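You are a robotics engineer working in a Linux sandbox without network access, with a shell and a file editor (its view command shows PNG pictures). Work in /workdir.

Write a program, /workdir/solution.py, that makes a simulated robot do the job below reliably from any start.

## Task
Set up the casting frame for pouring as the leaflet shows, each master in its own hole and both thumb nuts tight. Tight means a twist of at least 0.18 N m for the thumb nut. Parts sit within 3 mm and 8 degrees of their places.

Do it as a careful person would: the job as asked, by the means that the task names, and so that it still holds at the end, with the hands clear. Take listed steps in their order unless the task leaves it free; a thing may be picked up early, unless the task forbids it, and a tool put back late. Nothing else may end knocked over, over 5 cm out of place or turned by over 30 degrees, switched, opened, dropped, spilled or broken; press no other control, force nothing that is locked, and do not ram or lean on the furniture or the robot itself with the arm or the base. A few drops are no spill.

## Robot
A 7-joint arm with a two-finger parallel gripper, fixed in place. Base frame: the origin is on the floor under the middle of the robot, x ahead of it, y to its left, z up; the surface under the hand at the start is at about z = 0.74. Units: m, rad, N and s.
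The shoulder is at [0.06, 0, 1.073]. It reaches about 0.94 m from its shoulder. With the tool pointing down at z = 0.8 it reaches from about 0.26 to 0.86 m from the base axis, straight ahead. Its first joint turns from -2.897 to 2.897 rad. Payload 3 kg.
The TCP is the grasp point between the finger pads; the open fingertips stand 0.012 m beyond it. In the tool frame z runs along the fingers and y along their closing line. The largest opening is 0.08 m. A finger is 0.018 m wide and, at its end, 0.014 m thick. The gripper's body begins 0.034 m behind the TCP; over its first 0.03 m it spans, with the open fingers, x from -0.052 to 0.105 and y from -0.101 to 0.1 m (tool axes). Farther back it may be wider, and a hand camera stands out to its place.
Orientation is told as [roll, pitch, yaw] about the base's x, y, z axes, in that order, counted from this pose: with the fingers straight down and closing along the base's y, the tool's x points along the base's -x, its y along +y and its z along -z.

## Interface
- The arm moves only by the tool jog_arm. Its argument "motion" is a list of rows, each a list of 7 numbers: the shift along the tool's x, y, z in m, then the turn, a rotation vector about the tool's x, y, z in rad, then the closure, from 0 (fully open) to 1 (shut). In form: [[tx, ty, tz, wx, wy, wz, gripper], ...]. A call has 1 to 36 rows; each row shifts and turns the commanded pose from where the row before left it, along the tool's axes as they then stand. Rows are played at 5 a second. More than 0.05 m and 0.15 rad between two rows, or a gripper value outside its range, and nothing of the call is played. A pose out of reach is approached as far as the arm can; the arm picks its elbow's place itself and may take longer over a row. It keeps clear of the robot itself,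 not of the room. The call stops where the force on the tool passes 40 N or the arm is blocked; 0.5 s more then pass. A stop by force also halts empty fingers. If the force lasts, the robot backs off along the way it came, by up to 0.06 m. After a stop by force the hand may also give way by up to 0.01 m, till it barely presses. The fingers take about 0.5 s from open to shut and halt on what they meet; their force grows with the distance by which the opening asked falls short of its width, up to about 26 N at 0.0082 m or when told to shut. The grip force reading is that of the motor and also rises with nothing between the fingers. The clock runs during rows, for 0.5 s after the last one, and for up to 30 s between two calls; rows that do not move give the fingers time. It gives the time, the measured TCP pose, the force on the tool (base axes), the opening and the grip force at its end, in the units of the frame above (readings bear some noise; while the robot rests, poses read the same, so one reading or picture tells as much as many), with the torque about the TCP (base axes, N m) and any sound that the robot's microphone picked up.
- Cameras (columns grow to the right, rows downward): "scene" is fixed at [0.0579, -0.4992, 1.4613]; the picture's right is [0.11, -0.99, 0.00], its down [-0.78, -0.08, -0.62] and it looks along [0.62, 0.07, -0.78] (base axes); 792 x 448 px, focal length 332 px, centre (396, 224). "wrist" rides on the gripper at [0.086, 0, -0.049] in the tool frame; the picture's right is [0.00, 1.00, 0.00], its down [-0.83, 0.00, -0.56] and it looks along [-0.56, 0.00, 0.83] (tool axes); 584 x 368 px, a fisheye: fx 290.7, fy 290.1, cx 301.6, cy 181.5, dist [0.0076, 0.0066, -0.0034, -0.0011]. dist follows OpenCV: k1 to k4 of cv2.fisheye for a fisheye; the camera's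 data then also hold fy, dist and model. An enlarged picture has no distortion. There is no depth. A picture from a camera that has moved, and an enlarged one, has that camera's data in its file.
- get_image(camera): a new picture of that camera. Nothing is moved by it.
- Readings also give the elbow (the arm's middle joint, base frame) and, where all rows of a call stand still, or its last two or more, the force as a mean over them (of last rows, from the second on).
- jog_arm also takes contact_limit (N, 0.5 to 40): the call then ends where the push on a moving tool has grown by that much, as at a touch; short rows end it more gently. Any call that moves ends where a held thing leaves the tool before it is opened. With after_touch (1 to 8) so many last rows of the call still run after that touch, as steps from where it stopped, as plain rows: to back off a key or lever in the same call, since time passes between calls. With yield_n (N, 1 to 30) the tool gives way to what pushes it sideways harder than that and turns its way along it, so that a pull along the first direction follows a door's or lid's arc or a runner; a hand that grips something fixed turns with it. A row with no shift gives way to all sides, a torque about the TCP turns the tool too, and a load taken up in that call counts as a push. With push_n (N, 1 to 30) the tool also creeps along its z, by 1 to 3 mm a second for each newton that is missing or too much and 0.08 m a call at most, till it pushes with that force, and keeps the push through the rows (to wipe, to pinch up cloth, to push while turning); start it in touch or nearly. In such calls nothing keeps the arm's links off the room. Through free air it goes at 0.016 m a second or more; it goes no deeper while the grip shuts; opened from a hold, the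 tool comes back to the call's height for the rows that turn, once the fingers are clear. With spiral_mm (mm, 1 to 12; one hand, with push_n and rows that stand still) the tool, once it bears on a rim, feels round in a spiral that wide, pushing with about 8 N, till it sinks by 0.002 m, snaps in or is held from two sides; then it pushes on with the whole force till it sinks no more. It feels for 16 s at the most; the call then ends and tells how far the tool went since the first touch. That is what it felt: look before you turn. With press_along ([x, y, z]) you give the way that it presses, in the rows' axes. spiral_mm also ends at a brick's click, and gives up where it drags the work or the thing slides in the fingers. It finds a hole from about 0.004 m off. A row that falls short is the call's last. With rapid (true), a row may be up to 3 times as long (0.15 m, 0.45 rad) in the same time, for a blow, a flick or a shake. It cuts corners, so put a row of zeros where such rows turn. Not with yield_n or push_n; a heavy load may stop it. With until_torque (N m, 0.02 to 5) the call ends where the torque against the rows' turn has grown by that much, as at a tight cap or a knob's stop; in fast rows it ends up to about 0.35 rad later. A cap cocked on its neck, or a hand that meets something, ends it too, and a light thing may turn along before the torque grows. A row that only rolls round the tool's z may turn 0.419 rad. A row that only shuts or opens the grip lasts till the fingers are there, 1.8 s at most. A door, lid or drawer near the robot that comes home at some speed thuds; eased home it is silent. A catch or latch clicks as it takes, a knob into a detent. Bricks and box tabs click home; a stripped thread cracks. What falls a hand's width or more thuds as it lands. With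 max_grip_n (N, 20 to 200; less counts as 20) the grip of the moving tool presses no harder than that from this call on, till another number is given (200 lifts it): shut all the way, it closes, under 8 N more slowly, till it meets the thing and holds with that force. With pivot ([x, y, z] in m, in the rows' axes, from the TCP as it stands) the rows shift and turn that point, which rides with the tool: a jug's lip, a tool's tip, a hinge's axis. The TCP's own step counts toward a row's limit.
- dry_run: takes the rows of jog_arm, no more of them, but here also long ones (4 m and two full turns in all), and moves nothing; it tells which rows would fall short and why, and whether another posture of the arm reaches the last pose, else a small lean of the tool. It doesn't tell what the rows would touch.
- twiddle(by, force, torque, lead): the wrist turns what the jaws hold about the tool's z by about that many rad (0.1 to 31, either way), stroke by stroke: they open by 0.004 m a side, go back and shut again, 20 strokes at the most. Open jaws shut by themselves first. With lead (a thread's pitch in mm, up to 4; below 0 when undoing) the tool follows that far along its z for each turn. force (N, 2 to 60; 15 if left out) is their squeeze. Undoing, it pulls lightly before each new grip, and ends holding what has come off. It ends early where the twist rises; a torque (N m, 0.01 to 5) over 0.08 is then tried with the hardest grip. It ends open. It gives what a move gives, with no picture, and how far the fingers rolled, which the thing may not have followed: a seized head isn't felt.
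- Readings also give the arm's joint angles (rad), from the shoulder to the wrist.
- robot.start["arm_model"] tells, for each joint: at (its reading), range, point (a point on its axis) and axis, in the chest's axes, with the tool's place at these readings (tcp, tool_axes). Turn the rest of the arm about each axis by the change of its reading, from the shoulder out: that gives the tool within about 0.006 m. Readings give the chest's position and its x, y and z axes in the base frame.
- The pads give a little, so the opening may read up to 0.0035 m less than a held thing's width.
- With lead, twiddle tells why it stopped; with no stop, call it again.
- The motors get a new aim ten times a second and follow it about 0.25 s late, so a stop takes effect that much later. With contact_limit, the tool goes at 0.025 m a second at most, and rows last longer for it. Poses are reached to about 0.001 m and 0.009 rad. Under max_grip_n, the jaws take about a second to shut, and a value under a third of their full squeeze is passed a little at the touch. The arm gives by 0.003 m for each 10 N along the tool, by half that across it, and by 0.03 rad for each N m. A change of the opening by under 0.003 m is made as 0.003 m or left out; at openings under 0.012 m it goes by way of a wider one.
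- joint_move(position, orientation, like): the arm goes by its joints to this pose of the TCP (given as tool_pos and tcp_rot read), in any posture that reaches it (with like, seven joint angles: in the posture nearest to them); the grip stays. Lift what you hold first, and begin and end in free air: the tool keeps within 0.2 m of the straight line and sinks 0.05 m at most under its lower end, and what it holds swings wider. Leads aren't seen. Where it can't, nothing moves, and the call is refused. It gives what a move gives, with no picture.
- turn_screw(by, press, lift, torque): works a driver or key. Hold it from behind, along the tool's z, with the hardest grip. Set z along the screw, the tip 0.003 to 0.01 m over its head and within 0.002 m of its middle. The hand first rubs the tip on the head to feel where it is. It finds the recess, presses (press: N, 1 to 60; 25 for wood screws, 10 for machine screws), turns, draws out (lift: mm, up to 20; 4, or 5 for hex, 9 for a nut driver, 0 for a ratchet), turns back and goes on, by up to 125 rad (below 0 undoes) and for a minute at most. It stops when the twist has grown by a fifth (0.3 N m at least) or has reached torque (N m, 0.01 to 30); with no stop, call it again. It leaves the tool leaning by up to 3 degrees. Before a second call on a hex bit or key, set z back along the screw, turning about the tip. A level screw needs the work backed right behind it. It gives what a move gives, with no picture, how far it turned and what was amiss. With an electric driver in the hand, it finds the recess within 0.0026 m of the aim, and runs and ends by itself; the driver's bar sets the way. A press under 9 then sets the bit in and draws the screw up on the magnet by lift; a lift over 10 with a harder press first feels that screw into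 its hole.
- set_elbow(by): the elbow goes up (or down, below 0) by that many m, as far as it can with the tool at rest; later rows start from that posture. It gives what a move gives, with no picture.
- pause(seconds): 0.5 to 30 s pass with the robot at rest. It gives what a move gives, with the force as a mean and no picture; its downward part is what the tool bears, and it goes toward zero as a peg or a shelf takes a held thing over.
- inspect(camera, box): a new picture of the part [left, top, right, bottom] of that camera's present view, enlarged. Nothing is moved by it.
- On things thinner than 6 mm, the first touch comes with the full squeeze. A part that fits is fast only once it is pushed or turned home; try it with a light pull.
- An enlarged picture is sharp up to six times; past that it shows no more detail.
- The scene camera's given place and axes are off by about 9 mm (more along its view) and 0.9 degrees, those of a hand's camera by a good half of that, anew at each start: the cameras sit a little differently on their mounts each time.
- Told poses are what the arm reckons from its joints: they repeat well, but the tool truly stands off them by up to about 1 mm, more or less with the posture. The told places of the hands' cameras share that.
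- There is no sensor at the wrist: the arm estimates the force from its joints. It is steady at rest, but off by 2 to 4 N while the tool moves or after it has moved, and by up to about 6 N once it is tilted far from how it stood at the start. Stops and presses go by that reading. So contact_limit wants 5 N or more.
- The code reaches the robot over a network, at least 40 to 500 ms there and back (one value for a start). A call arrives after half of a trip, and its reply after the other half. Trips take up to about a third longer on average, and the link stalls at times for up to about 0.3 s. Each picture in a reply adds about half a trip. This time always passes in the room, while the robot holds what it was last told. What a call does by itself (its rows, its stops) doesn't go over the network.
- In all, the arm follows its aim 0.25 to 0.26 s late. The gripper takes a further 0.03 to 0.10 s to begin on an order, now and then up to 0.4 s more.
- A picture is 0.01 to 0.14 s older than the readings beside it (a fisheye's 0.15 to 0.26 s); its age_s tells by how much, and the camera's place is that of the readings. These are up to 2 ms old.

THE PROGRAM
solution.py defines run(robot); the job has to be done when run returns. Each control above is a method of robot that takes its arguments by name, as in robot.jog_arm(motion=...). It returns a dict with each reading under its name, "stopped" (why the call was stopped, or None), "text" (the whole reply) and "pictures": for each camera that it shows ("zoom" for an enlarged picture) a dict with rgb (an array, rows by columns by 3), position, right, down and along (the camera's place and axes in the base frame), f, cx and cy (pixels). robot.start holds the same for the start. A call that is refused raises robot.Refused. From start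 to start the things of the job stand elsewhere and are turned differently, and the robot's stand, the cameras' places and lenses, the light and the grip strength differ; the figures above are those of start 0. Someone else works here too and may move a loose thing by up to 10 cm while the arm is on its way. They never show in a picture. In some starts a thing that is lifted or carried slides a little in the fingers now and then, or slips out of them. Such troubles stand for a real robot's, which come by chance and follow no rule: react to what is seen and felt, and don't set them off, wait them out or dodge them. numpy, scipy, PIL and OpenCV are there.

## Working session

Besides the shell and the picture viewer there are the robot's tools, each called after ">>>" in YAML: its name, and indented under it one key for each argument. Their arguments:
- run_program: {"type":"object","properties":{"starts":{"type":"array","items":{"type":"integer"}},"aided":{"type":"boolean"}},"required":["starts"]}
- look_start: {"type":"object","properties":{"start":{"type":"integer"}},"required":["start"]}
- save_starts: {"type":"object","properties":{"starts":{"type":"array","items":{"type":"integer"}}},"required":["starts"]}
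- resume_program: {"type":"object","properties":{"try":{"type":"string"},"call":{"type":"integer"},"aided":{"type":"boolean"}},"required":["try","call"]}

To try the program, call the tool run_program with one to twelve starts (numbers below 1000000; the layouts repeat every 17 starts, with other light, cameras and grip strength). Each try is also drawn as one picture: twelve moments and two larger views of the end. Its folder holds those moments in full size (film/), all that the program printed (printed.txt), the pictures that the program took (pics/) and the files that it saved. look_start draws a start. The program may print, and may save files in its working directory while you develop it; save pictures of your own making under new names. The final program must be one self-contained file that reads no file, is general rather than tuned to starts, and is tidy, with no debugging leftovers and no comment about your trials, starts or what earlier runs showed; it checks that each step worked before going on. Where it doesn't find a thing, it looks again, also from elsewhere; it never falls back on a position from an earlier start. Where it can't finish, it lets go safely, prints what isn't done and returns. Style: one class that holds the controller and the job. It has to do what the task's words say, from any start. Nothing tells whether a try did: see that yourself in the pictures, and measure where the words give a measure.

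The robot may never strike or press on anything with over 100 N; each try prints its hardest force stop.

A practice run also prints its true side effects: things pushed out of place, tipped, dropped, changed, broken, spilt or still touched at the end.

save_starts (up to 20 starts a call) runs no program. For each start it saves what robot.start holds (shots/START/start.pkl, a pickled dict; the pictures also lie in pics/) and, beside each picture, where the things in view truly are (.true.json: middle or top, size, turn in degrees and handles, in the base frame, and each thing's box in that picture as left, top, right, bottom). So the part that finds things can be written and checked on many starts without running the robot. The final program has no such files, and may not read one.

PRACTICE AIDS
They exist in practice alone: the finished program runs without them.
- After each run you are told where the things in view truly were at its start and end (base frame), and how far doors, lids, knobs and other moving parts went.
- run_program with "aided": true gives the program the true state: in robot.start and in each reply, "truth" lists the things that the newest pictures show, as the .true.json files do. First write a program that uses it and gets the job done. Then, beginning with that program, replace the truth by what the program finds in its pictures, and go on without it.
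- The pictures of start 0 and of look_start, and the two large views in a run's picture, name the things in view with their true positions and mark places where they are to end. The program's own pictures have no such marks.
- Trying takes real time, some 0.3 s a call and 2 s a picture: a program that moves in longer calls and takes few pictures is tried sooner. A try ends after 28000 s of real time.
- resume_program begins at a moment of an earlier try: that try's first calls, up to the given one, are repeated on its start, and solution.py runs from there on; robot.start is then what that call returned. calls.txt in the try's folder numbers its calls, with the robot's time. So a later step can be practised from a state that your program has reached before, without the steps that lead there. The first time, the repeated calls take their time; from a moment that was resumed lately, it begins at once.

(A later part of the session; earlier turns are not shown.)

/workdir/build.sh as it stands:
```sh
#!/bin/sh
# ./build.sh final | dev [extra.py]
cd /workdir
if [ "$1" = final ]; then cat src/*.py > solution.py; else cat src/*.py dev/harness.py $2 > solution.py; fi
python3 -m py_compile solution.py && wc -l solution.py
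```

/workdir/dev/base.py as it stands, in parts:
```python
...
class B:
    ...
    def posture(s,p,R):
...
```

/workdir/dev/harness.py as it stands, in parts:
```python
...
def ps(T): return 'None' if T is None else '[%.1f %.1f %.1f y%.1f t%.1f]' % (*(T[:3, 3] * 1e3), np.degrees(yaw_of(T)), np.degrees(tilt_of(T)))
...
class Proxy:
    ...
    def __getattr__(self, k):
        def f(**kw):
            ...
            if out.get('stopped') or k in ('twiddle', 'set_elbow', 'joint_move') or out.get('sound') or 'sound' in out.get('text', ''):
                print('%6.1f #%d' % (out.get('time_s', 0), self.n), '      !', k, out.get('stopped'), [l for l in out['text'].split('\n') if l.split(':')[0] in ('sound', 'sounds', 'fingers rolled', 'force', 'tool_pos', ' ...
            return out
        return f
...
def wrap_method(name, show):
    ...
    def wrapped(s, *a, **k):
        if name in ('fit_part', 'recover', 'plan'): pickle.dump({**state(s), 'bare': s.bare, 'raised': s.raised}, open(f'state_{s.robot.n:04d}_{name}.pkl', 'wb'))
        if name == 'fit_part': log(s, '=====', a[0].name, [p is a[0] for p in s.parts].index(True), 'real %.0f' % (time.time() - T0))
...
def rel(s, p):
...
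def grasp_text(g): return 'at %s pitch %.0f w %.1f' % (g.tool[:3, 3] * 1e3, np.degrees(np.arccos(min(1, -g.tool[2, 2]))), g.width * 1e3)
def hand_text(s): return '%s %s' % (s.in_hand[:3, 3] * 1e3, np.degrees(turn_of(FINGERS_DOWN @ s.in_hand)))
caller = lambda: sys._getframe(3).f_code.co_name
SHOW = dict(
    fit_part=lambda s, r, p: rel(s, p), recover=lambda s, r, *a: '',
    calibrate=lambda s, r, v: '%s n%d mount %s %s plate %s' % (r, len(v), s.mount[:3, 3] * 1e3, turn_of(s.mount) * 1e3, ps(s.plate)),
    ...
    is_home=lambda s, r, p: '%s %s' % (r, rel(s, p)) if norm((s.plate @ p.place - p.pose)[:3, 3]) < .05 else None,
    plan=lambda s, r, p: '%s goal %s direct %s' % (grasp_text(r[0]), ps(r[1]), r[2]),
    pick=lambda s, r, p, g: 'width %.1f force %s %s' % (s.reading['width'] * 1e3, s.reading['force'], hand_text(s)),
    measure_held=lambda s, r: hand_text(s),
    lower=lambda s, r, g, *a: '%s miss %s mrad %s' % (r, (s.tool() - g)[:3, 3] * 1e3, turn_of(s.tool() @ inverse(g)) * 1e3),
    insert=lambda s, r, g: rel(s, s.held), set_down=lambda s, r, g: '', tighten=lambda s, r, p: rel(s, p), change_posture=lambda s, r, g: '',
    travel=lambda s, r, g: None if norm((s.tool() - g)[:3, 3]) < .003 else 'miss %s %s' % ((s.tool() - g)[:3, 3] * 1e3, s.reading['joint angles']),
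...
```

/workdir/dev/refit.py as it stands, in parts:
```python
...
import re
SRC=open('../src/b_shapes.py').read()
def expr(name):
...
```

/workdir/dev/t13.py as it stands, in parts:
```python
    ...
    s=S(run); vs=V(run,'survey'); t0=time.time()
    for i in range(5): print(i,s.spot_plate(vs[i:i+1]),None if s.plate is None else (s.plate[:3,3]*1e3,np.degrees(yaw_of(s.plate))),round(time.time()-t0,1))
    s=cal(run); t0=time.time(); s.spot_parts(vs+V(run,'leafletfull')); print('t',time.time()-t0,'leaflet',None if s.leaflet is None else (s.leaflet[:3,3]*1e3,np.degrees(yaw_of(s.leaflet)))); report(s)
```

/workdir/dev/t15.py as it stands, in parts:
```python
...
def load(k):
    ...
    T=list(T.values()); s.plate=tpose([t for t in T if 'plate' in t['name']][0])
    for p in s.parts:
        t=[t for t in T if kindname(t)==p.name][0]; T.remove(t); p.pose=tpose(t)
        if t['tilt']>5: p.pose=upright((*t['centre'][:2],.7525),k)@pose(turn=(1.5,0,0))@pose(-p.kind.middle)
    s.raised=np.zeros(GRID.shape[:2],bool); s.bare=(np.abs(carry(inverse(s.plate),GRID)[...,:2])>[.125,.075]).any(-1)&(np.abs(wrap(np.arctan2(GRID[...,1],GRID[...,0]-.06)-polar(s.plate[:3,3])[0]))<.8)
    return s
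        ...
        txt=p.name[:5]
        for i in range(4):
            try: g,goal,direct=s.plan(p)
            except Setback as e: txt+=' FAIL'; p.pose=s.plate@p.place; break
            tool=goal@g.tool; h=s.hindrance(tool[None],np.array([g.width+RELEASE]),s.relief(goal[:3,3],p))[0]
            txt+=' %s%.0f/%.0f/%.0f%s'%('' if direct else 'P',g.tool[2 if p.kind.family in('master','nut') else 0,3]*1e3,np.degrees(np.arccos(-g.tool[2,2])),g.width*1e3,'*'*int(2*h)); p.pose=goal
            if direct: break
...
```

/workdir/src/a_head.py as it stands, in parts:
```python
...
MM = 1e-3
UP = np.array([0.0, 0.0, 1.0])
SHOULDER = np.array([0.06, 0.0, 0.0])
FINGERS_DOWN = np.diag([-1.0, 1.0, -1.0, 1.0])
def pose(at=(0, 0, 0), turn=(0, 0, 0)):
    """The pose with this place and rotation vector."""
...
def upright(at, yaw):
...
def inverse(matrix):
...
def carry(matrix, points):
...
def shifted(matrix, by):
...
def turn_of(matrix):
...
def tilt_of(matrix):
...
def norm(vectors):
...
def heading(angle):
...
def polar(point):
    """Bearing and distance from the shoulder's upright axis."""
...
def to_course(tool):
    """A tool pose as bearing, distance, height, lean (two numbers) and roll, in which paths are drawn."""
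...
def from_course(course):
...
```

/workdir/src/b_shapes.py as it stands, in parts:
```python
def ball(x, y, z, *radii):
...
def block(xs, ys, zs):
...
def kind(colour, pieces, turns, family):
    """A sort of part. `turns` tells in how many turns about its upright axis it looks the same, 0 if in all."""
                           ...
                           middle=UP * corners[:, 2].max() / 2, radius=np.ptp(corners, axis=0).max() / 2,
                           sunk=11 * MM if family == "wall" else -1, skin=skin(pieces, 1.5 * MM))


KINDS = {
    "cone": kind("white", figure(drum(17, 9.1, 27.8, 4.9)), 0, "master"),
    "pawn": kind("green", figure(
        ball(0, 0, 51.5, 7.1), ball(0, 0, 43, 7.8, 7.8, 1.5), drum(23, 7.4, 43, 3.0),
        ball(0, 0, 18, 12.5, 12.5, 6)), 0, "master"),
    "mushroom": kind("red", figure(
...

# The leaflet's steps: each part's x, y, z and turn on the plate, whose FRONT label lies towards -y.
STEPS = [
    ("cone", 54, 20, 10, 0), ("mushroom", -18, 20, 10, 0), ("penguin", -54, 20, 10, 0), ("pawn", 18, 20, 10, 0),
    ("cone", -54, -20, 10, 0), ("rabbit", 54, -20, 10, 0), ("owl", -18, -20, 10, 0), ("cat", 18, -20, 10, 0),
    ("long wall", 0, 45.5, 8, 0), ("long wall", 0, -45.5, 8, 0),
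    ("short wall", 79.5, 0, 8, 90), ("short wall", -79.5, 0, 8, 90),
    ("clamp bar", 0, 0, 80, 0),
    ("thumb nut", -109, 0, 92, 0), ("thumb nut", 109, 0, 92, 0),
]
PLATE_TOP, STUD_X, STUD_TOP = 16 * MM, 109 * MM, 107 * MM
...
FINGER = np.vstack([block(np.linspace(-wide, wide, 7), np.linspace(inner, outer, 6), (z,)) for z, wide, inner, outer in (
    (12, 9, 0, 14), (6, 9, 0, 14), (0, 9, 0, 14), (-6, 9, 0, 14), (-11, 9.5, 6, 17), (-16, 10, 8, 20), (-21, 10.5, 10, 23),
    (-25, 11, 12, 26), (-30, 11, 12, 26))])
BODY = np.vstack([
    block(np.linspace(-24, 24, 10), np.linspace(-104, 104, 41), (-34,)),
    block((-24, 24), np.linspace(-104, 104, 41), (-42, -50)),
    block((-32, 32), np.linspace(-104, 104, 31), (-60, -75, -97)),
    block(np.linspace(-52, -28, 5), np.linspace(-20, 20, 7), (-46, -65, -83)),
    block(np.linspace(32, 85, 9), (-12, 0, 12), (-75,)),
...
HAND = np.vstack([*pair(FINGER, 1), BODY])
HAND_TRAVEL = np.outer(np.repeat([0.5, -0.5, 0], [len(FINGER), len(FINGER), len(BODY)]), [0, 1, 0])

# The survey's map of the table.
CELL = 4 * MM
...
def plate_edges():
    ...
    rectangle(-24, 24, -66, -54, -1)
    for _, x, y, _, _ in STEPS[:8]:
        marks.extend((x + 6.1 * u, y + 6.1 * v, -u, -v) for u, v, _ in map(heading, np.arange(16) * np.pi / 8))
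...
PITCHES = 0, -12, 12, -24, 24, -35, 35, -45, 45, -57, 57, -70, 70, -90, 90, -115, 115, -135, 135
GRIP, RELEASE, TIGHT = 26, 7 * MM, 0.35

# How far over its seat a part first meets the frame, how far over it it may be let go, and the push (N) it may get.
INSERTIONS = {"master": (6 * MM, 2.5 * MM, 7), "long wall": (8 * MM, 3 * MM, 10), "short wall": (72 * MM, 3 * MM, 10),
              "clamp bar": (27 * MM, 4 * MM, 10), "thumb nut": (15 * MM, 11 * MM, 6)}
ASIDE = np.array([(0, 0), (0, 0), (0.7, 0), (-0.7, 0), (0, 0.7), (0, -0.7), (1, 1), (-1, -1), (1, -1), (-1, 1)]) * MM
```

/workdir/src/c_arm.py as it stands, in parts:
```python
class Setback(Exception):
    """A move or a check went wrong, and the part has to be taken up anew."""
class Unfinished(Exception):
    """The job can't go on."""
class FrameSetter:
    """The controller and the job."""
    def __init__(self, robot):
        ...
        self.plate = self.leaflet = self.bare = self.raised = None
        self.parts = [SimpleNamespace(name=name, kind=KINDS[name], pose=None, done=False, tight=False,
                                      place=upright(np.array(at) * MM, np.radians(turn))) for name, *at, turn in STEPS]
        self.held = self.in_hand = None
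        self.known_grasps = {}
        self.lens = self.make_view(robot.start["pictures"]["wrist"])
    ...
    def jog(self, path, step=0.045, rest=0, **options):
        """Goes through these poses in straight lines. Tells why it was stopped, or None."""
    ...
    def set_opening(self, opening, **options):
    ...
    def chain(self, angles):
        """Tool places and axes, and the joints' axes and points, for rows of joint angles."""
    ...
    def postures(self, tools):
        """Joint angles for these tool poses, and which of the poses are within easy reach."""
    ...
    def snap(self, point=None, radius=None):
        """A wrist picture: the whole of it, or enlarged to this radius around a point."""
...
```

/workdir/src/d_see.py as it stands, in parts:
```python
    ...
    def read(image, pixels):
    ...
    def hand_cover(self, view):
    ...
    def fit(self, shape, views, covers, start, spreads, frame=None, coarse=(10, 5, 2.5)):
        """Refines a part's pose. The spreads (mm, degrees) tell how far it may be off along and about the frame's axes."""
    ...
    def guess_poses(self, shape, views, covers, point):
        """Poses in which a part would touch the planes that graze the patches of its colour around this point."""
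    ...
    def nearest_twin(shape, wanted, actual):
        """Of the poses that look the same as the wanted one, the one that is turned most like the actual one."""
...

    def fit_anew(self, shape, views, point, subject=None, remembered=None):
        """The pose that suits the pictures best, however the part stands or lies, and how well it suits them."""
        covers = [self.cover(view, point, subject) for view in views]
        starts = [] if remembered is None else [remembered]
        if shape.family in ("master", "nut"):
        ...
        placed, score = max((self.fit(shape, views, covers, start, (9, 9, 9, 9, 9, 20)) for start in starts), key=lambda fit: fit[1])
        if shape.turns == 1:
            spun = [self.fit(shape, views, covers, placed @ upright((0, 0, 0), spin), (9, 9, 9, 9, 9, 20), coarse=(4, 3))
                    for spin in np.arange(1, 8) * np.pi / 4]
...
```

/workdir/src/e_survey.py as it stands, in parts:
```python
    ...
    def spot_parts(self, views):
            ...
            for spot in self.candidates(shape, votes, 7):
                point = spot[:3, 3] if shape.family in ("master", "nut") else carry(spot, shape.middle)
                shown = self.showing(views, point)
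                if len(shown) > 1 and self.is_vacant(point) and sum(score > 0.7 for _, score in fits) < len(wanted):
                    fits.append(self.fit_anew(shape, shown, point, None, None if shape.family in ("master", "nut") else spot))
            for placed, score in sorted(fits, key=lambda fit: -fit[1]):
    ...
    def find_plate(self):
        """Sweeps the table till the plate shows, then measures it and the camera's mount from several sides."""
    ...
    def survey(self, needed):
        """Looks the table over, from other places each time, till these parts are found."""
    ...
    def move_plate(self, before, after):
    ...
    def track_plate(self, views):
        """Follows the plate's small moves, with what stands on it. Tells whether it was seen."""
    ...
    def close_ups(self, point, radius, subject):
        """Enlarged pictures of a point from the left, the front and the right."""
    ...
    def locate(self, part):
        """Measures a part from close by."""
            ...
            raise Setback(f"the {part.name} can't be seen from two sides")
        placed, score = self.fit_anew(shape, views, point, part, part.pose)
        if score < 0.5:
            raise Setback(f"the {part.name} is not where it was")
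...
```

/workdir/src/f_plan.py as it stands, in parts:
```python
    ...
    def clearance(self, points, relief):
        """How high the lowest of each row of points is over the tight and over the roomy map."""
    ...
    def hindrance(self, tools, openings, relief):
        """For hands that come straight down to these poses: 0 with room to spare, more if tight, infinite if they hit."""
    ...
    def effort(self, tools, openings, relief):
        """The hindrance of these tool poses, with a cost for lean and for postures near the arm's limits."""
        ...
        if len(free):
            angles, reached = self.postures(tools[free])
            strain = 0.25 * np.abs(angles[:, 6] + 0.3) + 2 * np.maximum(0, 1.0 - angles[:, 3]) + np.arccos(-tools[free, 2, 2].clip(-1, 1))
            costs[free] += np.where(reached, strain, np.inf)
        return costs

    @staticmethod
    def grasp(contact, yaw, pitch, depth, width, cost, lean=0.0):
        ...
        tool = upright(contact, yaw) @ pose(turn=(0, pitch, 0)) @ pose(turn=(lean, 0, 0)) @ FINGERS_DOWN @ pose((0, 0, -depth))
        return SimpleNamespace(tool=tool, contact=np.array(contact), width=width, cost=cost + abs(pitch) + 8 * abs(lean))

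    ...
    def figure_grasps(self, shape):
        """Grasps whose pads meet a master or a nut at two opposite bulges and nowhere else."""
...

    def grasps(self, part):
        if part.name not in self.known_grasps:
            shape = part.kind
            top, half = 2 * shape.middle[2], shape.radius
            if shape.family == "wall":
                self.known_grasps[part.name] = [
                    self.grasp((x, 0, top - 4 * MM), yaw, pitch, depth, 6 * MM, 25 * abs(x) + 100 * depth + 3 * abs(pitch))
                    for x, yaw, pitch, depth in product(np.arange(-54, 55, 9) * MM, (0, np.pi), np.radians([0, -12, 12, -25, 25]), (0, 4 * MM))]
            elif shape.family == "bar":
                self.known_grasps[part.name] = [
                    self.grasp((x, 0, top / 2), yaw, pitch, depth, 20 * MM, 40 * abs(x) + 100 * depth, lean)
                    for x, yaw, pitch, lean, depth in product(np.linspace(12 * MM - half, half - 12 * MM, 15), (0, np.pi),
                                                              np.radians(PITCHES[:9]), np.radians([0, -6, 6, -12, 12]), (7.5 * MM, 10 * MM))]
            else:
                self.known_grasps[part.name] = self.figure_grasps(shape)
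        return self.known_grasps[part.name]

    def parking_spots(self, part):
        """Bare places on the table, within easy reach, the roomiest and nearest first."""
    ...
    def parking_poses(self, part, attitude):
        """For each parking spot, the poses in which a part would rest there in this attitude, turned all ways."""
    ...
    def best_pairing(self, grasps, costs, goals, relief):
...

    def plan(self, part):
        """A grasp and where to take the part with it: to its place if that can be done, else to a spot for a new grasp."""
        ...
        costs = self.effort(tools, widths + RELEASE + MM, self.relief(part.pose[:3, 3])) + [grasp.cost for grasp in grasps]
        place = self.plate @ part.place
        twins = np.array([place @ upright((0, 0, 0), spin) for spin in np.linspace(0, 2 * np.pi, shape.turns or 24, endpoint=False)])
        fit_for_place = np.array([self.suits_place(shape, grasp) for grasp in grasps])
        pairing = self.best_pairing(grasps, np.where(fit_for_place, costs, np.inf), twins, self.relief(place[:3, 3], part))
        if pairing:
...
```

```bash
cd /workdir && python3 - <<'E'
s=open('src/b_shapes.py').read()
s=s.replace('''HAND_TRAVEL = np.outer(np.repeat([0.5, -0.5, 0], [len(FINGER), len(FINGER), len(BODY)]), [0, 1, 0])
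''','''HAND_TRAVEL = np.outer(np.repeat([0.5, -0.5, 0], [len(FINGER), len(FINGER), len(BODY)]), [0, 1, 0])
WRIST = ball(0, 0, 0, 60)[:130:2]
''')
i=s.index("# How far over its seat")
s=s[:i]+'''# How far over its seat a part first meets the frame, how far over it it may be let go, and the push (N) it may get.
INSERTIONS = {"master": (6 * MM, 2.5 * MM, 11), "long wall": (8 * MM, 3 * MM, 12), "short wall": (72 * MM, 3 * MM, 12),
              "clamp bar": (27 * MM, 4 * MM, 10), "thumb nut": (15 * MM, 11 * MM, 7)}
# Where to try next, along the tool's level x and y, when a part is stopped at its entry.
ASIDE = np.array([(0, 0), (0, 0), (1, 0), (-1, 0), (0, 0.8), (0, -0.8), (2, 0), (-2, 0), (1, 1.5), (-1, -1.5)]) * MM
'''
s=s.replace('''# The leaflet's steps: each part's x, y, z and turn on the plate, whose FRONT label lies towards -y.
STEPS = [
    ("cone", 54, 20, 10, 0), ("mushroom", -18, 20, 10, 0), ("penguin", -54, 20, 10, 0), ("pawn", 18, 20, 10, 0),
    ("cone", -54, -20, 10, 0), ("rabbit", 54, -20, 10, 0), ("owl", -18, -20, 10, 0), ("cat", 18, -20, 10, 0),
    ("long wall", 0, 45.5, 8, 0), ("long wall", 0, -45.5, 8, 0),
    ("short wall", 79.5, 0, 8, 90), ("short wall", -79.5, 0, 8, 90),
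    ("clamp bar", 0, 0, 80, 0),
    ("thumb nut", -109, 0, 92, 0), ("thumb nut", 109, 0, 92, 0),
]''','''# The leaflet's steps: each part's x, y, z and turn on the plate, whose FRONT label lies towards -y.
STEPS = [
    [("cone", 54, 20, 10, 0), ("mushroom", -18, 20, 10, 0), ("penguin", -54, 20, 10, 0), ("pawn", 18, 20, 10, 0)],
    [("cone", -54, -20, 10, 0), ("rabbit", 54, -20, 10, 0), ("owl", -18, -20, 10, 0), ("cat", 18, -20, 10, 0)],
    [("long wall", 0, 45.5, 8, 0), ("long wall", 0, -45.5, 8, 0)],
    [("short wall", 79.5, 0, 8, 90), ("short wall", -79.5, 0, 8, 90)],
    [("clamp bar", 0, 0, 80, 0)],
    [("thumb nut", -109, 0, 92, 0), ("thumb nut", 109, 0, 92, 0)],
]''')
s=s.replace("for _, x, y, _, _ in STEPS[:8]:","for _, x, y, _, _ in STEPS[0] + STEPS[1]:")
open('src/b_shapes.py','w').write(s)

s=open('src/c_arm.py').read()
s=s.replace('''        self.parts = [SimpleNamespace(name=name, kind=KINDS[name], pose=None, done=False, tight=False,
                                      place=upright(np.array(at) * MM, np.radians(turn))) for name, *at, turn in STEPS]
        self.held = self.in_hand = None
''','''        self.parts = [SimpleNamespace(name=name, kind=KINDS[name], step=step, pose=None, done=False,
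                                      place=upright(np.array(at) * MM, np.radians(turn)))
                      for step, places in enumerate(STEPS) for name, *at, turn in places]
        self.held = self.in_hand = self.gripped = self.contact = None
        self.plate_drawn = 0.0
''')
open('src/c_arm.py','w').write(s)

s=open('src/d_see.py').read()
old=s[s.index("        starts = [] if remembered is None"):s.index("        if shape.turns == 1:\n            spun")]
new='''        spreads = (9, 9, 9, 9, 9, 20) if shape.small else (9, 9, 3, 1.5, 1.5, 5)
        starts = [pose((*point[:2], self.table)), *self.guess_poses(shape, views, covers, point)] if shape.small else []
        fits = [self.fit(shape, views, covers, start, spreads) for start in starts]
        for start, coarse in product(remembered, [(10, 5, 2.5), ()]):
            fits.append(self.fit(shape, views, covers, start, spreads if coarse else (2, 2, 2, 3, 3, 5), coarse=coarse))
        placed, score = max(fits, key=lambda fit: fit[1])
'''
s=s.replace(old,new).replace("def fit_anew(self, shape, views, point, subject=None, remembered=None):","def fit_anew(self, shape, views, point, subject=None, remembered=()):")
s=s.replace("(9, 9, 9, 9, 9, 20), coarse=(4, 3))","spreads, coarse=(4, 3))")
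open('src/d_see.py','w').write(s)

s=open('src/b_shapes.py').read()
s=s.replace('''                           sunk=11 * MM if family == "wall" else -1, skin=skin(pieces, 1.5 * MM))''','''                           small=family in ("master", "nut"), sunk=11 * MM if family == "wall" else -1,
                           skin=skin(pieces, 1.5 * MM))''')
open('src/b_shapes.py','w').write(s)

s=open('src/e_survey.py').read()
s=s.replace('''spot[:3, 3] if shape.family in ("master", "nut") else''','''spot[:3, 3] if shape.small else''')
s=s.replace('''None, None if shape.family in ("master", "nut") else spot))''','''None, [] if shape.small else [spot]))''')
s=s.replace('''        placed, score = self.fit_anew(shape, views, point, part, part.pose)
''','''        place = self.plate @ part.place
        expected = [part.pose, place] if norm((place - part.pose)[:3, 3]) < 15 * MM else [part.pose]
        placed, score = self.fit_anew(shape, views, point, part, expected)
''')
open('src/e_survey.py','w').write(s)

s=open('src/f_plan.py').read()
s=s.replace('''            angles, reached = self.postures(tools[free])
''','''            angles, reached = self.postures(tools[free])
            _, _, axes, points = self.chain(angles)
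            for aside in -0.06, 0, 0.06:
                reached &= self.clearance(WRIST + (points + aside * axes)[:, 5:6], relief)[1] > 0
''')
old=s[s.index("    def grasps(self, part)"):s.index("    def parking_spots")]
new='''    def grasps(self, part):
        shape = part.kind
        if part.name not in self.known_grasps:
            top, ways = 2 * shape.middle[2], (0, np.pi)
            if shape.family == "wall":
                choices = product(np.arange(-54, 55, 9) * MM, ways, np.radians([0, -12, 12, -25, 25]), (0, 4 * MM), (0, -0.06, 0.06))
                grasps = [self.grasp((x, 0, top - 4 * MM), yaw, pitch, depth, 6 * MM, 25 * abs(x) + 100 * depth + 3 * abs(pitch), lean)
                          for x, yaw, pitch, depth, lean in choices]
            elif shape.family == "bar":
                choices = product(np.arange(-45, 46, 15) * MM, ways, np.radians(PITCHES[:7]), (7.5 * MM, 10 * MM))
                grasps = [self.grasp((x, 0, top / 2), yaw, pitch, depth, 20 * MM, 40 * abs(x) + 100 * depth)
                          for x, yaw, pitch, depth in choices]
            else:
                grasps = self.figure_grasps(shape)
            self.known_grasps[part.name] = grasps
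        return self.known_grasps[part.name]

'''
s=s.replace(old,new).replace("cost=cost + abs(pitch) + 8 * abs(lean))","cost=cost + abs(pitch) + 40 * abs(lean))")
old=s[s.index("    def plan(self, part)"):]
new='''    def grasp_costs(self, part):
        grasps = self.grasps(part)
        tools, widths = np.array([part.pose @ grasp.tool for grasp in grasps]), np.array([grasp.width for grasp in grasps])
        return self.effort(tools, widths + RELEASE + MM, self.relief(part.pose[:3, 3])) + [grasp.cost for grasp in grasps]

    def plan_placing(self, part, costs):
        """A grasp that suits both where the part is and its place in the frame, with that place; or None."""
        shape, grasps, place = part.kind, self.grasps(part), self.plate @ part.place
        twins = np.array([place @ upright((0, 0, 0), spin) for spin in np.linspace(0, 2 * np.pi, shape.turns or 24, endpoint=False)])
        steep = np.array([-grasp.tool[2, 2] for grasp in grasps]) > (0.99 if shape.family == "nut" else 0.8)
        return self.best_pairing(grasps, np.where(steep, costs, np.inf), twins, self.relief(place[:3, 3], part))

    def plan_parking(self, part, grasps, costs):
        """A grasp and a roomy spot to set a part down, upright or else with its top to the robot; or None."""
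        for attitude in np.eye(4), part.pose:
            for poses, relief in self.parking_poses(part, attitude):
                if tilt_of(poses[0]) > 0.5:
                    poses = poses[poses[:, :2, 2] @ heading(polar(poses[0, :3, 3])[0])[:2] < 0]
                pairing = self.best_pairing(grasps, costs, poses, relief) if len(poses) else None
                if pairing:
                    return pairing
        return None

    def free_run(self, points, way, relief, longest):
        """How far these points of a thing on the table can slide this way before they meet something."""
        runs = np.arange(0, longest + MM, 2 * MM)
        blocked = self.clearance(points + runs[:, None, None] * way, relief)[0] < 0
        return runs[blocked.argmax() - 1] * (not blocked[0]) if blocked.any() else longest

    def plan_raking(self, bar):
        """A pose of the open hand behind a bar that lies too far off, and the pull that brings it nearer; or None."""
        side = np.sign(bar.pose[:2, 1] @ (bar.pose[:2, 3] - SHOULDER[:2]))
        hooks = [self.grasp((x, side * (15 + 9 * np.cos(pitch) + 9.5 * np.tan(abs(pitch))) * MM, (3 + 9 * np.sin(abs(pitch))) * MM),
                            yaw, pitch, 12 * MM, RAKE, 20 * abs(x))
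                 for x, yaw, pitch in product(np.arange(-120, 121, 15) * MM, (-np.pi / 2, np.pi / 2), np.radians(PITCHES[:9]))]
        tools = np.array([bar.pose @ hook.tool for hook in hooks])
        costs = self.effort(tools, np.full(len(tools), RAKE), self.relief(bar.pose[:3, 3])) + [hook.cost for hook in hooks]
        way = -side * bar.pose[:3, 1] * [1, 1, 0]
        top = carry(bar.pose, block(np.arange(-119, 120, 2), (-side * 10,), (8,)))
        run = self.free_run(top, way, self.relief(bar.pose[:3, 3], bar), 50 * MM)
        return (tools[costs.argmin()], (max(run, 20 * MM) + 5 * MM) * way) if np.isfinite(costs).any() else None
'''
s=s.replace(old,new)
open('src/f_plan.py','w').write(s)
s=open('src/b_shapes.py').read()
s=s.replace("GRIP, RELEASE, TIGHT = 26, 7 * MM, 0.35","GRIP, TIGHT = 26, 0.35\nRELEASE, RAKE = 7 * MM, 60 * MM")
open('src/b_shapes.py','w').write(s)
E
cat > src/g_job.py <<'E'

    # ---- Moving

    def move(self, path, **options):
        """A jog that must not be stopped."""
        stopped = self.jog(path, **options)
        self.check_hold()
        if stopped:
            raise Setback(f"the arm was stopped: {stopped}")

    def check_hold(self):
        if self.held is not None:
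            part, part.pose = self.held, self.tool() @ self.in_hand
            if self.reading["width"] < 2.5 * MM:
                self.held = None
                raise Setback(f"the {part.name} slipped out of the fingers")

    def cruising_height(self, *tools):
        """The TCP's height at which the hand and its load, turned like these poses or as now, pass over the studs."""
        points = HAND if self.held is None else np.vstack([HAND, carry(self.in_hand, self.held.kind.corners)])
        hanging = max(-(points @ tool[2, :3]).min() for tool in (self.tool(), *tools))
        return self.table + STUD_TOP + 25 * MM + max(hanging, 30 * MM)

    def travel(self, goal):
        """Goes up, round the base and down to a pose in free air."""
        start, end = to_course(self.tool()), to_course(goal)
        courses = [start, start.copy(), end.copy(), end]
        height = self.cruising_height(*map(from_course, np.linspace(start, end, 9)))
        for course in courses[1:3]:
            course[2] = max(course[2], height)
        if abs(end[0] - start[0]) > 0.12 or abs(end[5] - start[5]) > 0.3:
            courses[2:2] = [np.minimum(course, [9, 0.72, 9, 9, 9, 9]) for course in courses[1:3]]
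        path = []
        for a, b in zip(courses, courses[1:]):
            length = abs(b[0] - a[0]) * max(a[1], b[1]) + norm((b - a)[1:3])
            count = int(np.ceil(max(length, (abs(b[5] - a[5] + b[0] - a[0]) + norm((b - a)[3:5])) / 3.2) / 0.04))
            path += [from_course(a + (b - a) * (index + 1) / count) for index in range(count)]
        self.move(path, rest=2)
        for remedy in "jog", "joints", "jog":
            miss = inverse(goal) @ self.tool()
            if norm(miss[:3, 3]) < 4 * MM and norm(turn_of(miss)) < 0.03:
                break
            if remedy == "jog":
                self.move([goal], step=0.02, rest=2)
            else:
                self.change_posture(goal)

    def change_posture(self, goal):
        """Reaches a pose by the joints, high over the table, in the usual posture."""
        high = shifted(goal, max(0, self.cruising_height(goal) + 0.05 - goal[2, 3]) * UP)
        self.jog([shifted(self.tool(), max(0, high[2, 3] - self.tool()[2, 3]) * UP)])
        try:
            self.reading = self.robot.joint_move(
                position=high[:3, 3].tolist(), like=self.postures([high])[0][0].tolist(),
                orientation=Rotation.from_matrix((high @ FINGERS_DOWN)[:3, :3]).as_euler("xyz").tolist())
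        except self.robot.Refused:
            raise Setback("a pose is out of the arm's reach") from None

    def lower(self, goal, limit=8):
        """Comes straight down to a pose, mending its line on the way. Tells whether it touched something."""
        for height, step in (25 * MM, 10 * MM), (7 * MM, 4 * MM), (2 * MM, 2 * MM), (0, 1 * MM):
            above = self.tool()[2, 3] - goal[2, 3]
            if above > height + MM or height == 0:
                path = [shifted(goal, max(height, above - 3 * MM) * UP), shifted(goal, height * UP)]
                stopped = self.jog(path, step=step, contact_limit=limit)
                self.check_hold()
                if stopped:
                    return True
        return False

    def rise(self, by):
        self.move([shifted(self.tool(), by * UP)], step=0.012)

    def withdraw(self):
        self.rise(max(0, self.cruising_height() - self.tool()[2, 3]))

    # ---- Handling

    def pick(self, part, grasp):
        """Checks from just above that the part is still there, grips it and lifts it."""
        shape, tool = part.kind, part.pose @ grasp.tool
        relief = self.relief(tool[:3, 3])
        openings = grasp.width + np.array([22, 16, 12, 8]) * MM
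        costs = self.hindrance(np.array([tool] * len(openings)), openings, relief)
        self.set_opening(openings[costs.argmin() if np.isfinite(costs).any() else -1])
        top = carry(part.pose, shape.corners)[:, 2].max()
        self.travel(shifted(tool, (top + 45 * MM - tool[2, 3]) * UP))
        point = carry(part.pose, shape.middle)
        view = self.snap(point, shape.radius + 15 * MM)
        placed, score = self.fit(shape, [view], [self.cover(view, point, part)], part.pose, (0.7, 0.7, 0.1, 0.1, 0.1, 0.5), coarse=(3,))
        if score < 0.3:
            raise Setback(f"the {part.name} has been moved")
        if self.lower(placed @ grasp.tool):
            raise Setback(f"the hand met something on its way to the {part.name}")
        self.set_opening(0, max_grip_n=GRIP)
        self.jog([], rest=2)
        if abs(self.reading["width"] + MM - grasp.width) > 4 * MM:
            self.set_opening(max(self.reading["width"], grasp.width) + RELEASE)
            raise Setback(f"the fingers missed the {part.name}")
        self.held, self.contact = part, grasp.contact
        self.in_hand = self.gripped = self.settled(shape, inverse(self.tool()) @ placed)
        self.move([shifted(self.tool(), 16 * MM * UP)], step=4 * MM, contact_limit=25)

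    def settled(self, shape, in_hand):
        """A part's pose in the hand once the pads have centred it and squared its flat faces."""
        if not shape.small:
            across, contact = in_hand[:3, 1] * np.sign(in_hand[1, 1]), carry(in_hand, self.contact)
            in_hand = pose(contact, np.cross(across, [0, 1, 0])) @ pose(-contact) @ in_hand
        return shifted(in_hand, [0, -carry(in_hand, self.contact)[1], 0])

    def measure_held(self):
        """Measures how the part sits in the fingers: much as it was gripped, unless it has plainly slid."""
        shape = self.held.kind
        view = self.snap(carry(self.tool() @ self.in_hand, shape.middle), shape.radius + 12 * MM) if shape.small else self.snap()
        cover, gripped = [self.hand_cover(view)], view.tool @ self.gripped
        frame = view.tool @ pose(carry(self.gripped, self.contact))
        firm, loose = IN_HAND_SPREADS[shape.small]
        placed, score = self.fit(shape, [view], cover, gripped, firm, frame, coarse=())
        for drop in (0, 6 * MM) if score < 0.85 else ():
            slid, better = self.fit(shape, [view], cover, shifted(gripped, -drop * UP), loose, frame)
            if better > score + 0.1:
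                placed, score = slid, better - 0.08
                self.gripped = inverse(view.tool) @ slid
        if shape.small and score < 0.35:
            raise Setback(f"the {self.held.name} does not sit in the fingers as it should")
        self.in_hand, self.held.pose = inverse(view.tool) @ placed, placed

    def release(self):
        self.held.pose, self.held = self.tool() @ self.in_hand, None
        self.set_opening(self.reading["width"] + RELEASE + MM)
        self.jog([], rest=1)
        self.withdraw()

    def holding_pose(self, goal):
        """The tool's pose for the held part at a goal."""
        shape = self.held.kind
        return (goal if shape.turns else self.nearest_twin(shape, goal, self.tool() @ self.in_hand)) @ inverse(self.in_hand)

    def set_down(self, goal):
        """Puts the held part on the table."""
        self.travel(shifted(goal @ inverse(self.in_hand), 30 * MM * UP))
        self.measure_held()
        tool = goal @ inverse(self.in_hand)
        if not self.lower(shifted(tool, 2 * MM * UP)):
            self.jog([shifted(tool, -4 * MM * UP)], step=0.7 * MM, contact_limit=5)
        self.release()

    def insert(self, goal):
        """Lines the held part up with the plate by sight and lowers it home, trying a little aside where it is stopped."""
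        part, place = self.held, inverse(self.plate) @ goal
        entry, slack, push = INSERTIONS.get(part.name, INSERTIONS["master"])
        self.travel(shifted(goal @ inverse(self.in_hand), (max(entry, 40 * MM) + 25 * MM) * UP))
        self.measure_held()
        if not self.track_plate([self.snap(self.plate[:3, 3], 0.2)]):
            raise Setback("the plate is not where it was")
        if not np.isfinite(self.effort(self.holding_pose(self.plate @ place)[None], np.array([self.reading["width"] + 4 * MM]),
                                       self.relief(goal[:3, 3]))[0]):
            raise Setback(f"the hand has no room with the {part.name} as it is held")
        for aside in ASIDE:
            if self.lower(shifted(self.holding_pose(self.plate @ place), (entry + 5 * MM) * UP)):
                self.rise(8 * MM)
            self.measure_held()
            self.track_plate([self.snap(self.plate[:3, 3], 0.2)])
            tool = self.holding_pose(self.plate @ place)
            tool = shifted(tool, aside @ [np.cross(UP, tool[:3, 1]), tool[:3, 1] * [1, 1, 0]])
            if not self.lower(shifted(tool, (entry + MM) * UP), push):
                self.jog([shifted(tool, -3 * MM * UP)], step=1.2 * MM, contact_limit=push)
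                self.check_hold()
            if part.pose[2, 3] - (self.plate @ place)[2, 3] < slack:
                return
            self.rise((self.plate @ place)[2, 3] + entry + 9 * MM - part.pose[2, 3])
        raise Setback(f"the {part.name} does not go home")

    def tighten(self, nut):
        """Runs the nut between the fingers down its stud. Tells whether its twist rose to the torque."""
        self.held = None
        for _ in range(8):
            self.reading = self.robot.twiddle(by=31, force=15, torque=TIGHT, lead=1.25)
            if self.reading["stopped"]:
                break
        tight = "twist" in (self.reading["stopped"] or "")
        nut.pose = self.plate @ nut.place
        self.set_opening(0.046)
        self.withdraw()
        return tight

    def rake(self, tool, pull, opening):
        """Sets the fingers down at a pose and draws what stands before them along the table."""
        self.set_opening(opening)
        self.travel(shifted(tool, 60 * MM * UP))
        if self.lower(tool):
            raise Setback("the hand met something on its way down")
        self.jog([shifted(tool, pull)], step=4 * MM, contact_limit=25)
        self.move([shifted(self.tool(), -5 * MM * pull / norm(pull))], step=2 * MM)
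        self.withdraw()

    # ---- The job

    def is_home(self, part):
        place = self.nearest_twin(part.kind, self.plate @ part.place, part.pose)
        miss = inverse(place) @ part.pose
        return norm(carry(miss, part.kind.middle) - part.kind.middle) < 2.2 * MM and norm(turn_of(miss)) < np.radians(6)

    def empty_hand(self):
        """Lifts the hand clear, and sets what it holds down on the table."""
        self.jog([shifted(self.tool(), max(0, self.cruising_height() - self.tool()[2, 3]) * UP)], step=0.012)
        self.check_hold()
        if self.held is not None:
            grasp = SimpleNamespace(tool=inverse(self.in_hand), width=self.reading["width"])
            pairing = self.plan_parking(self.held, [grasp], np.zeros(1))
            if pairing is None:
                raise Unfinished(f"there is no room to set the {self.held.name} down")
            self.set_down(pairing[1])
        self.set_opening(0.08)

    def draw_plate_near(self):
        """Tows the plate a little by its near stud, if the far stud is beyond the upright hand's reach."""
        near, far = sorted(carry(self.plate, block((-109, 109), (0,), (92,))), key=lambda stud: polar(stud)[1])
        way = (near - far) / norm(near - far)
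        if polar(far)[1] < UPRIGHT_REACH + 8 * MM:
            return
        rim = carry(self.plate, block(np.sign(way @ self.plate[:3, 0]) * np.array([134]), np.arange(-70, 71, 2), (8,)))
        wanted = (polar(far)[1] - UPRIGHT_REACH) / max(-way @ heading(polar(far)[0]), 0.3)
        run = self.free_run(rim, way, self.relief(near), min(wanted, 40 * MM - self.plate_drawn))
        tool = upright(near - 22 * MM * way, np.arctan2(way[0], -way[1])) @ FINGERS_DOWN
        tools = np.array([tool, tool @ upright((0, 0, 0), np.pi)])
        costs = self.effort(tools, np.zeros(2), self.relief(near))
        if run > 5 * MM and np.isfinite(costs).any():
            self.plate_drawn += run
            self.rake(tools[costs.argmin()], (run + 4 * MM) * way, 0)
            self.move_plate(self.plate, shifted(self.plate, run * way))
            if not self.track_plate(self.close_ups(carry(self.plate, PLATE_TOP * UP), 0.14, None)):
                raise Setback("the plate is not where it was drawn to")

    def make_way(self, part, costs):
        """Parks a part for a new grasp, rakes the bar nearer, or parks a neighbour that is in the way."""
        if part.kind.family == "bar":
            raking = self.plan_raking(part)
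            if raking:
                part.pose = None
                return self.rake(*raking, RAKE)
        neighbours = [other for other in self.parts if other.kind.small and not other.done and other.pose is not None
                      and norm((other.pose - part.pose)[:3, 3]) < part.kind.radius + 0.08]
        for other in sorted(neighbours, key=lambda other: norm((other.pose - part.pose)[:3, 3])):
            if other is not part:
                self.locate(other)
            pairing = self.plan_parking(other, self.grasps(other), costs if other is part else self.grasp_costs(other))
            if pairing:
                self.pick(other, pairing[0])
                return self.set_down(pairing[1])
        raise Setback(f"there is no way to grasp the {part.name}")

    def advance(self, part):
        """Measures a part, and either finds it at its place or takes it one move further."""
        self.locate(part)
        part.done = self.is_home(part)
        if part.done:
            return
        costs = self.grasp_costs(part)
        pairing = self.plan_placing(part, costs)
        if pairing is None:
            return self.make_way(part, costs)
        self.pick(part, pairing[0])
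        self.insert(pairing[1])
        if part.kind.family == "nut":
            self.tighten(part)
        else:
            self.release()

    def fit_part(self, part):
        """Brings one part to its place, looking the table over after each setback."""
        upset = False
        for _ in range(12):
            try:
                if upset or part.pose is None:
                    self.empty_hand()
                    self.survey([part])
                    upset = False
                if part.pose is None:
                    raise Unfinished(f"the {part.name} was not found")
                if part.step < 3:
                    self.draw_plate_near()
                self.advance(part)
            except Setback as setback:
                print(f"Trying again: {setback}.")
                upset = True
            if part.done:
                return
        raise Unfinished(f"the {part.name} could not be put in its place")

    def work(self):
        try:
            self.find_plate()
            self.survey(self.parts)
            for part in self.parts:
                self.fit_part(part)
            print("The casting frame is set up.")
        except Unfinished as reason:
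            print(f"Not done: {reason}.")


def run(robot):
    FrameSetter(robot).work()
E
python3 - <<'E'
s=open('/workdir/src/b_shapes.py').read()
s=s.replace("RELEASE, RAKE = 7 * MM, 60 * MM","RELEASE, RAKE, UPRIGHT_REACH = 7 * MM, 60 * MM, 0.78")
s+='''# How far (mm, degrees) a part may sit off its grasp, along and about the tool's axes: as a rule, and once it has slid.
IN_HAND_SPREADS = {True: ((0.35, 0.6, 0.25, 3, 2.5, 3), (6, 1, 9, 8, 15, 8)),
                   False: ((0.3, 0.1, 0.2, 0.1, 0.5, 0.15), (6, 0.1, 6, 0.1, 6, 0.15))}
'''
open('/workdir/src/b_shapes.py','w').write(s)
s=open('/workdir/dev/t15.py').read()
s=s.replace('''            try: g,goal,direct=s.plan(p)
            except Setback as e: txt+=' FAIL'; p.pose=s.plate@p.place; break
''','''            c=s.grasp_costs(p); r=s.plan_placing(p,c); direct=r is not None
            if not direct and p.kind.small: r=s.plan_parking(p,s.grasps(p),c)
            if not direct and p.kind.family=='bar':
                r=s.plan_raking(p)
                if r:
                    x=carry(inverse(p.pose),r[0][:3,3])[0]; txt+=' R%.0f/%.0f/%.0f'%(x*1e3,np.degrees(np.arccos(-r[0][2,2])),norm(r[1])*1e3); x-=np.clip(x,-.044,.044); sd=np.sign(r[1]@p.pose[:3,1]); d=norm(r[1])-.005
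                    p.pose=p.pose@upright((0,sd*d/(1+(x/.065)**2),0),sd*d*x/(x*x+.065**2)); continue
            if r is None: txt+=' FAIL'; p.pose=s.plate@p.place; break
            g,goal=r
''').replace("np.arccos(-g.tool[2,2])","np.arccos(min(1,-g.tool[2,2]))").replace("for i in range(4):","for i in range(5):").replace("for p in s.parts:\n        txt","for p in s.parts:\n        if os.environ.get('ONLY') and os.environ['ONLY'] not in p.name: p.pose=s.plate@p.place; continue\n        txt")
open('/workdir/dev/t15.py','w').write(s)
E
cd dev; ONLY=bar python3 t15.py 0 1 2 3 4 5 6 7 8 9 10 11 12 13 14 15 16
```

```text
0 0s clamp 0/0/20
1 0s clamp 0/0/20
2 0s clamp R0/35/55 -2/12/20
3 0s clamp 0/0/20
4 0s clamp R0/12/55 0/0/20
5 0s clamp 0/0/20
6 0s clamp -47/12/20
7 0s clamp R-15/35/55 -17/12/20
8 0s clamp 0/0/20
9 0s clamp 0/0/20
10 0s clamp 2/12/20
11 0s clamp 0/0/20
12 0s clamp -32/12/20
13 0s clamp R-45/24/55 0/0/20
14 0s clamp R0/24/55 0/0/20
15 0s clamp 0/0/20
16 0s clamp 0/0/20
{'clamp bar': 196}
```

```bash
cd /workdir && python3 - <<'E'
s=open('dev/harness.py').read()
s=s.replace("if name in ('fit_part', 'recover', 'plan')","if name in ('fit_part', 'empty_hand', 'plan_placing')")
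s=s.replace("recover=lambda s, r, *a: '',","empty_hand=lambda s, r, *a: '', rake=lambda s, r, t, p, o: '%s pull %s force %s' % (ps(t @ FINGERS_DOWN), p * 1e3, s.reading['force']),")
s=s.replace("    plan=lambda s, r, p: '%s goal %s direct %s' % (grasp_text(r[0]), ps(r[1]), r[2]),\n","    plan_placing=lambda s, r, *a: r and '%s goal %s' % (grasp_text(r[0]), ps(r[1])), plan_parking=lambda s, r, p, *a: '%s %s' % (p.name, r and '%s goal %s' % (grasp_text(r[0]), ps(r[1]))),\n")
s=s.replace("measure_held=lambda s, r: hand_text(s),","measure_held=lambda s, r: hand_text(s) + truth_text(s, s.held),")
s=s.replace("caller = lambda","""def truth_text(s, p):
    c = carry(p.pose, p.kind.middle); T = [t for t in s.robot.truth or [] if p.name in t['name']]
    if not T: return ''
    t = min(T, key=lambda t: norm(np.array(t['centre']) - c))
    return ' TRUE d%s tilt %s vs %.0f' % ((np.array(t['centre']) - c) @ s.tool()[:3, :3] * 1e3, t['tilt'], np.degrees(tilt_of(p.pose)))
caller = lambda""")
s=s.replace("tighten=lambda s, r, p: rel(s, p)","tighten=lambda s, r, p: str(r)")
s=s.replace("lower=lambda s, r, g, *a: '%s miss %s mrad %s' % (r, (s.tool() - g)[:3, 3] * 1e3, turn_of(s.tool() @ inverse(g)) * 1e3),","lower=lambda s, r, g, *a: '%s miss %s' % (r, (s.tool() - g)[:3, 3] * 1e3),")
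s=s.replace("""k, out.get('stopped'), [l for l in out['text'].split('\\n') if l.split(':')[0] in ('sound', 'sounds', 'fingers rolled', 'force', 'tool_pos', 'wrist_torque', 'width') or (k in ('set_elbow', 'joint_move') and 'joint' in l)]""","""k, (out.get('stopped') or '')[:60], ' '.join(l for l in out['text'].split('\\n') if l.split(':')[0] in ('fingers rolled', 'force', 'wrist_torque', 'width') or 'sound' in l or 'heard' in l or (k == 'joint_move' and 'joint' in l))""")
open('dev/harness.py','w').write(s)
E
./build.sh dev
```

```text
1518 solution.py
```

>>> run_program:
  starts: [0,3]
  aided: true

```text
start 0: the program ran to its end; ended at 1449 s after 841 calls; force stops 0; side effects: mould bar is still touched; picture: runs/015_start0/film.png
truly, at the start (base frame, m): casting plate middle [0.638, -0.043, 0.794], turned -88.0 degrees; locating cone middle [0.802, -0.122, 0.754], turned 135.0 degrees; owl master middle [0.618, -0.555, 0.77], turned 51.0 degrees; cat master middle [0.567, -0.214, 0.768], turned -113.0 degrees; rabbit master middle [0.501, -0.138, 0.767], turned 132.0 degrees; penguin master middle [0.784, -0.413, 0.767], turned -34.0 degrees; mushroom master middle [0.739, -0.293, 0.765], turned -140.0 degrees; pawn master middle [0.707, -0.37, 0.769], turned -22.0 degrees; locating cone middle [0.665, -0.511, 0.754], turned 177.0 degrees; long wall middle [0.657, 0.231, 0.782], turned -101.0 degrees; short wall middle [0.563, 0.25, 0.782], turned -101.0 degrees; long wall middle [0.704, 0.221, 0.782], turned -101.0 degrees; short wall middle [0.61, 0.24, 0.782], turned -101.0 degrees; clamp bar middle [0.457, -0.367, 0.746], turned 107.0 degrees; thumb nut middle [0.457, 0.14, 0.747], turned 84.0 degrees; thumb nut middle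 [0.802, -0.056, 0.747], turned 137.0 degrees
truly, at the end (base frame, m): casting plate middle [0.638, -0.043, 0.794], turned -88.0 degrees; owl master middle [0.616, -0.026, 0.779], turned -88.0 degrees; cat master middle [0.62, -0.064, 0.777], turned -88.0 degrees; rabbit master middle [0.622, -0.098, 0.776], turned -88.0 degrees; penguin master middle [0.656, 0.012, 0.777], turned -88.0 degrees; mushroom master middle [0.657, -0.025, 0.774], turned -90.0 degrees; pawn master middle [0.658, -0.06, 0.779], turned 63.0 degrees; locating cone middle [0.616, 0.01, 0.764], turned -132.0 degrees; long wall middle [0.682, -0.042, 0.785], turned -88.0 degrees; short wall middle [0.641, -0.122, 0.785], turned -178.0 degrees; long wall middle [0.592, -0.045, 0.785], turned -88.0 degrees; short wall middle [0.634, 0.036, 0.785], turned -178.0 degrees; clamp bar middle [0.634, -0.044, 0.895], turned -88.0 degrees; thumb nut middle [0.457, 0.14, 0.747], turned 84.0 degrees; thumb nut middle [0.802, -0.056, 0.747], turned 137.0 degrees; wall holder middle [0.634, 0.236, 0.75], turned -101.0 degrees
Trying again: there is no way to grasp the cone.
Trying again: the hand has no room with the rabbit as it is held.
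Trying again: the plate is not where it was.
Trying again: the clamp bar has been moved.
Trying again: the plate is not where it was.
Trying again: the plate is not where it was.
Trying again: the plate is not where it was.
Not done: there is no room to set the clamp bar down.

start 3: the program ran to its end; ended at 4497 s after 2490 calls; force stops 0; side effects: mould nut is still touched; picture: runs/015_start3/film.png
truly, at the start (base frame, m): casting plate middle [0.615, -0.086, 0.794], turned -95.0 degrees; locating cone middle [0.525, -0.406, 0.754], turned 168.0 degrees; owl master middle [0.368, -0.259, 0.77], turned -138.0 degrees; cat master middle [0.795, -0.327, 0.768], turned 70.0 degrees; rabbit master middle [0.785, -0.168, 0.767], turned 171.0 degrees; penguin master middle [0.494, -0.25, 0.767], turned 12.0 degrees; mushroom master middle [0.799, -0.394, 0.765], turned -170.0 degrees; pawn master middle [0.46, -0.326, 0.769], turned -146.0 degrees; locating cone middle [0.679, -0.301, 0.754], turned 116.0 degrees; long wall middle [0.659, 0.18, 0.782], turned -82.0 degrees; short wall middle [0.564, 0.167, 0.782], turned -82.0 degrees; long wall middle [0.707, 0.186, 0.782], turned -82.0 degrees; short wall middle [0.611, 0.174, 0.782], turned -82.0 degrees; clamp bar middle [0.721, -0.35, 0.746], turned -107.0 degrees; thumb nut middle [0.475, 0.122, 0.747], turned 61.0 degrees; thumb nut middle [0.764, -0.038, 0.747], turned -89.0 degrees
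truly, at the end (base frame, m): casting plate middle [0.632, -0.067, 0.802], turned -96.0 degrees; locating cone middle [0.628, -0.016, 0.775], turned 160.0 degrees; owl master middle [0.629, -0.043, 0.777], turned -77.0 degrees; cat master middle [0.61, -0.085, 0.788], turned -95.0 degrees; rabbit master middle [0.607, -0.119, 0.787], turned -96.0 degrees; penguin master middle [0.656, -0.016, 0.782], turned -92.0 degrees; mushroom master middle [0.656, -0.065, 0.781], turned -102.0 degrees; pawn master middle [0.648, -0.088, 0.784], turned -74.0 degrees; locating cone middle [0.642, -0.123, 0.769], turned 150.0 degrees; long wall middle [0.676, -0.072, 0.787], turned -96.0 degrees; short wall middle [0.639, 0.011, 0.793], turned 174.0 degrees; long wall middle [0.587, -0.063, 0.799], turned -96.0 degrees; short wall middle [0.623, -0.146, 0.793], turned 174.0 degrees; clamp bar middle [0.638, -0.068, 0.841], turned -96.0 degrees; thumb nut middle [0.63, 0.028, 0.871], turned -24.0 degrees; thumb nut middle [0.65, 0.037, 0.846], turned 142.0 degrees
Trying again: the hand has no room with the cone as it is held.
Trying again: the hand has no room with the cone as it is held.
Trying again: the fingers missed the penguin.
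Trying again: the fingers missed the penguin.
Trying again: the fingers missed the penguin.
Trying again: the fingers missed the penguin.
Trying again: the fingers missed the penguin.
Trying again: the fingers missed the penguin.
Trying again: the fingers missed the penguin.
Trying again: the hand has no room with the rabbit as it is held.
Trying again: the hand has no room with the owl as it is held.
Trying again: the hand has no room with the owl as it is held.
Trying again: the plate is not where it was.
Trying again: the plate is not where it was.
Trying again: the plate is not where it was.
Trying again: the plate is not where it was.
Trying again: the plate is not where it was.
Trying again: the plate is not where it was.
Trying again: the plate is not where it was.
Trying again: the plate is not where it was.
Trying again: the plate is not where it was.
Trying again: the plate is not where it was.
Trying again: there is no way to grasp the thumb nut.
Trying again: there is no way to grasp the thumb nut.
Trying again: the thumb nut slipped out of the fingers.
Trying again: the thumb nut slipped out of the fingers.
Trying again: the thumb nut does not go home.
Trying again: the thumb nut does not go home.
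Trying again: there is no way to grasp the thumb nut.
Trying again: the thumb nut does not go home.
Trying again: the thumb nut does not go home.
Trying again: the thumb nut does not sit in the fingers as it should.
Trying again: the thumb nut does not go home.
Not done: the thumb nut could not be put in its place.
```

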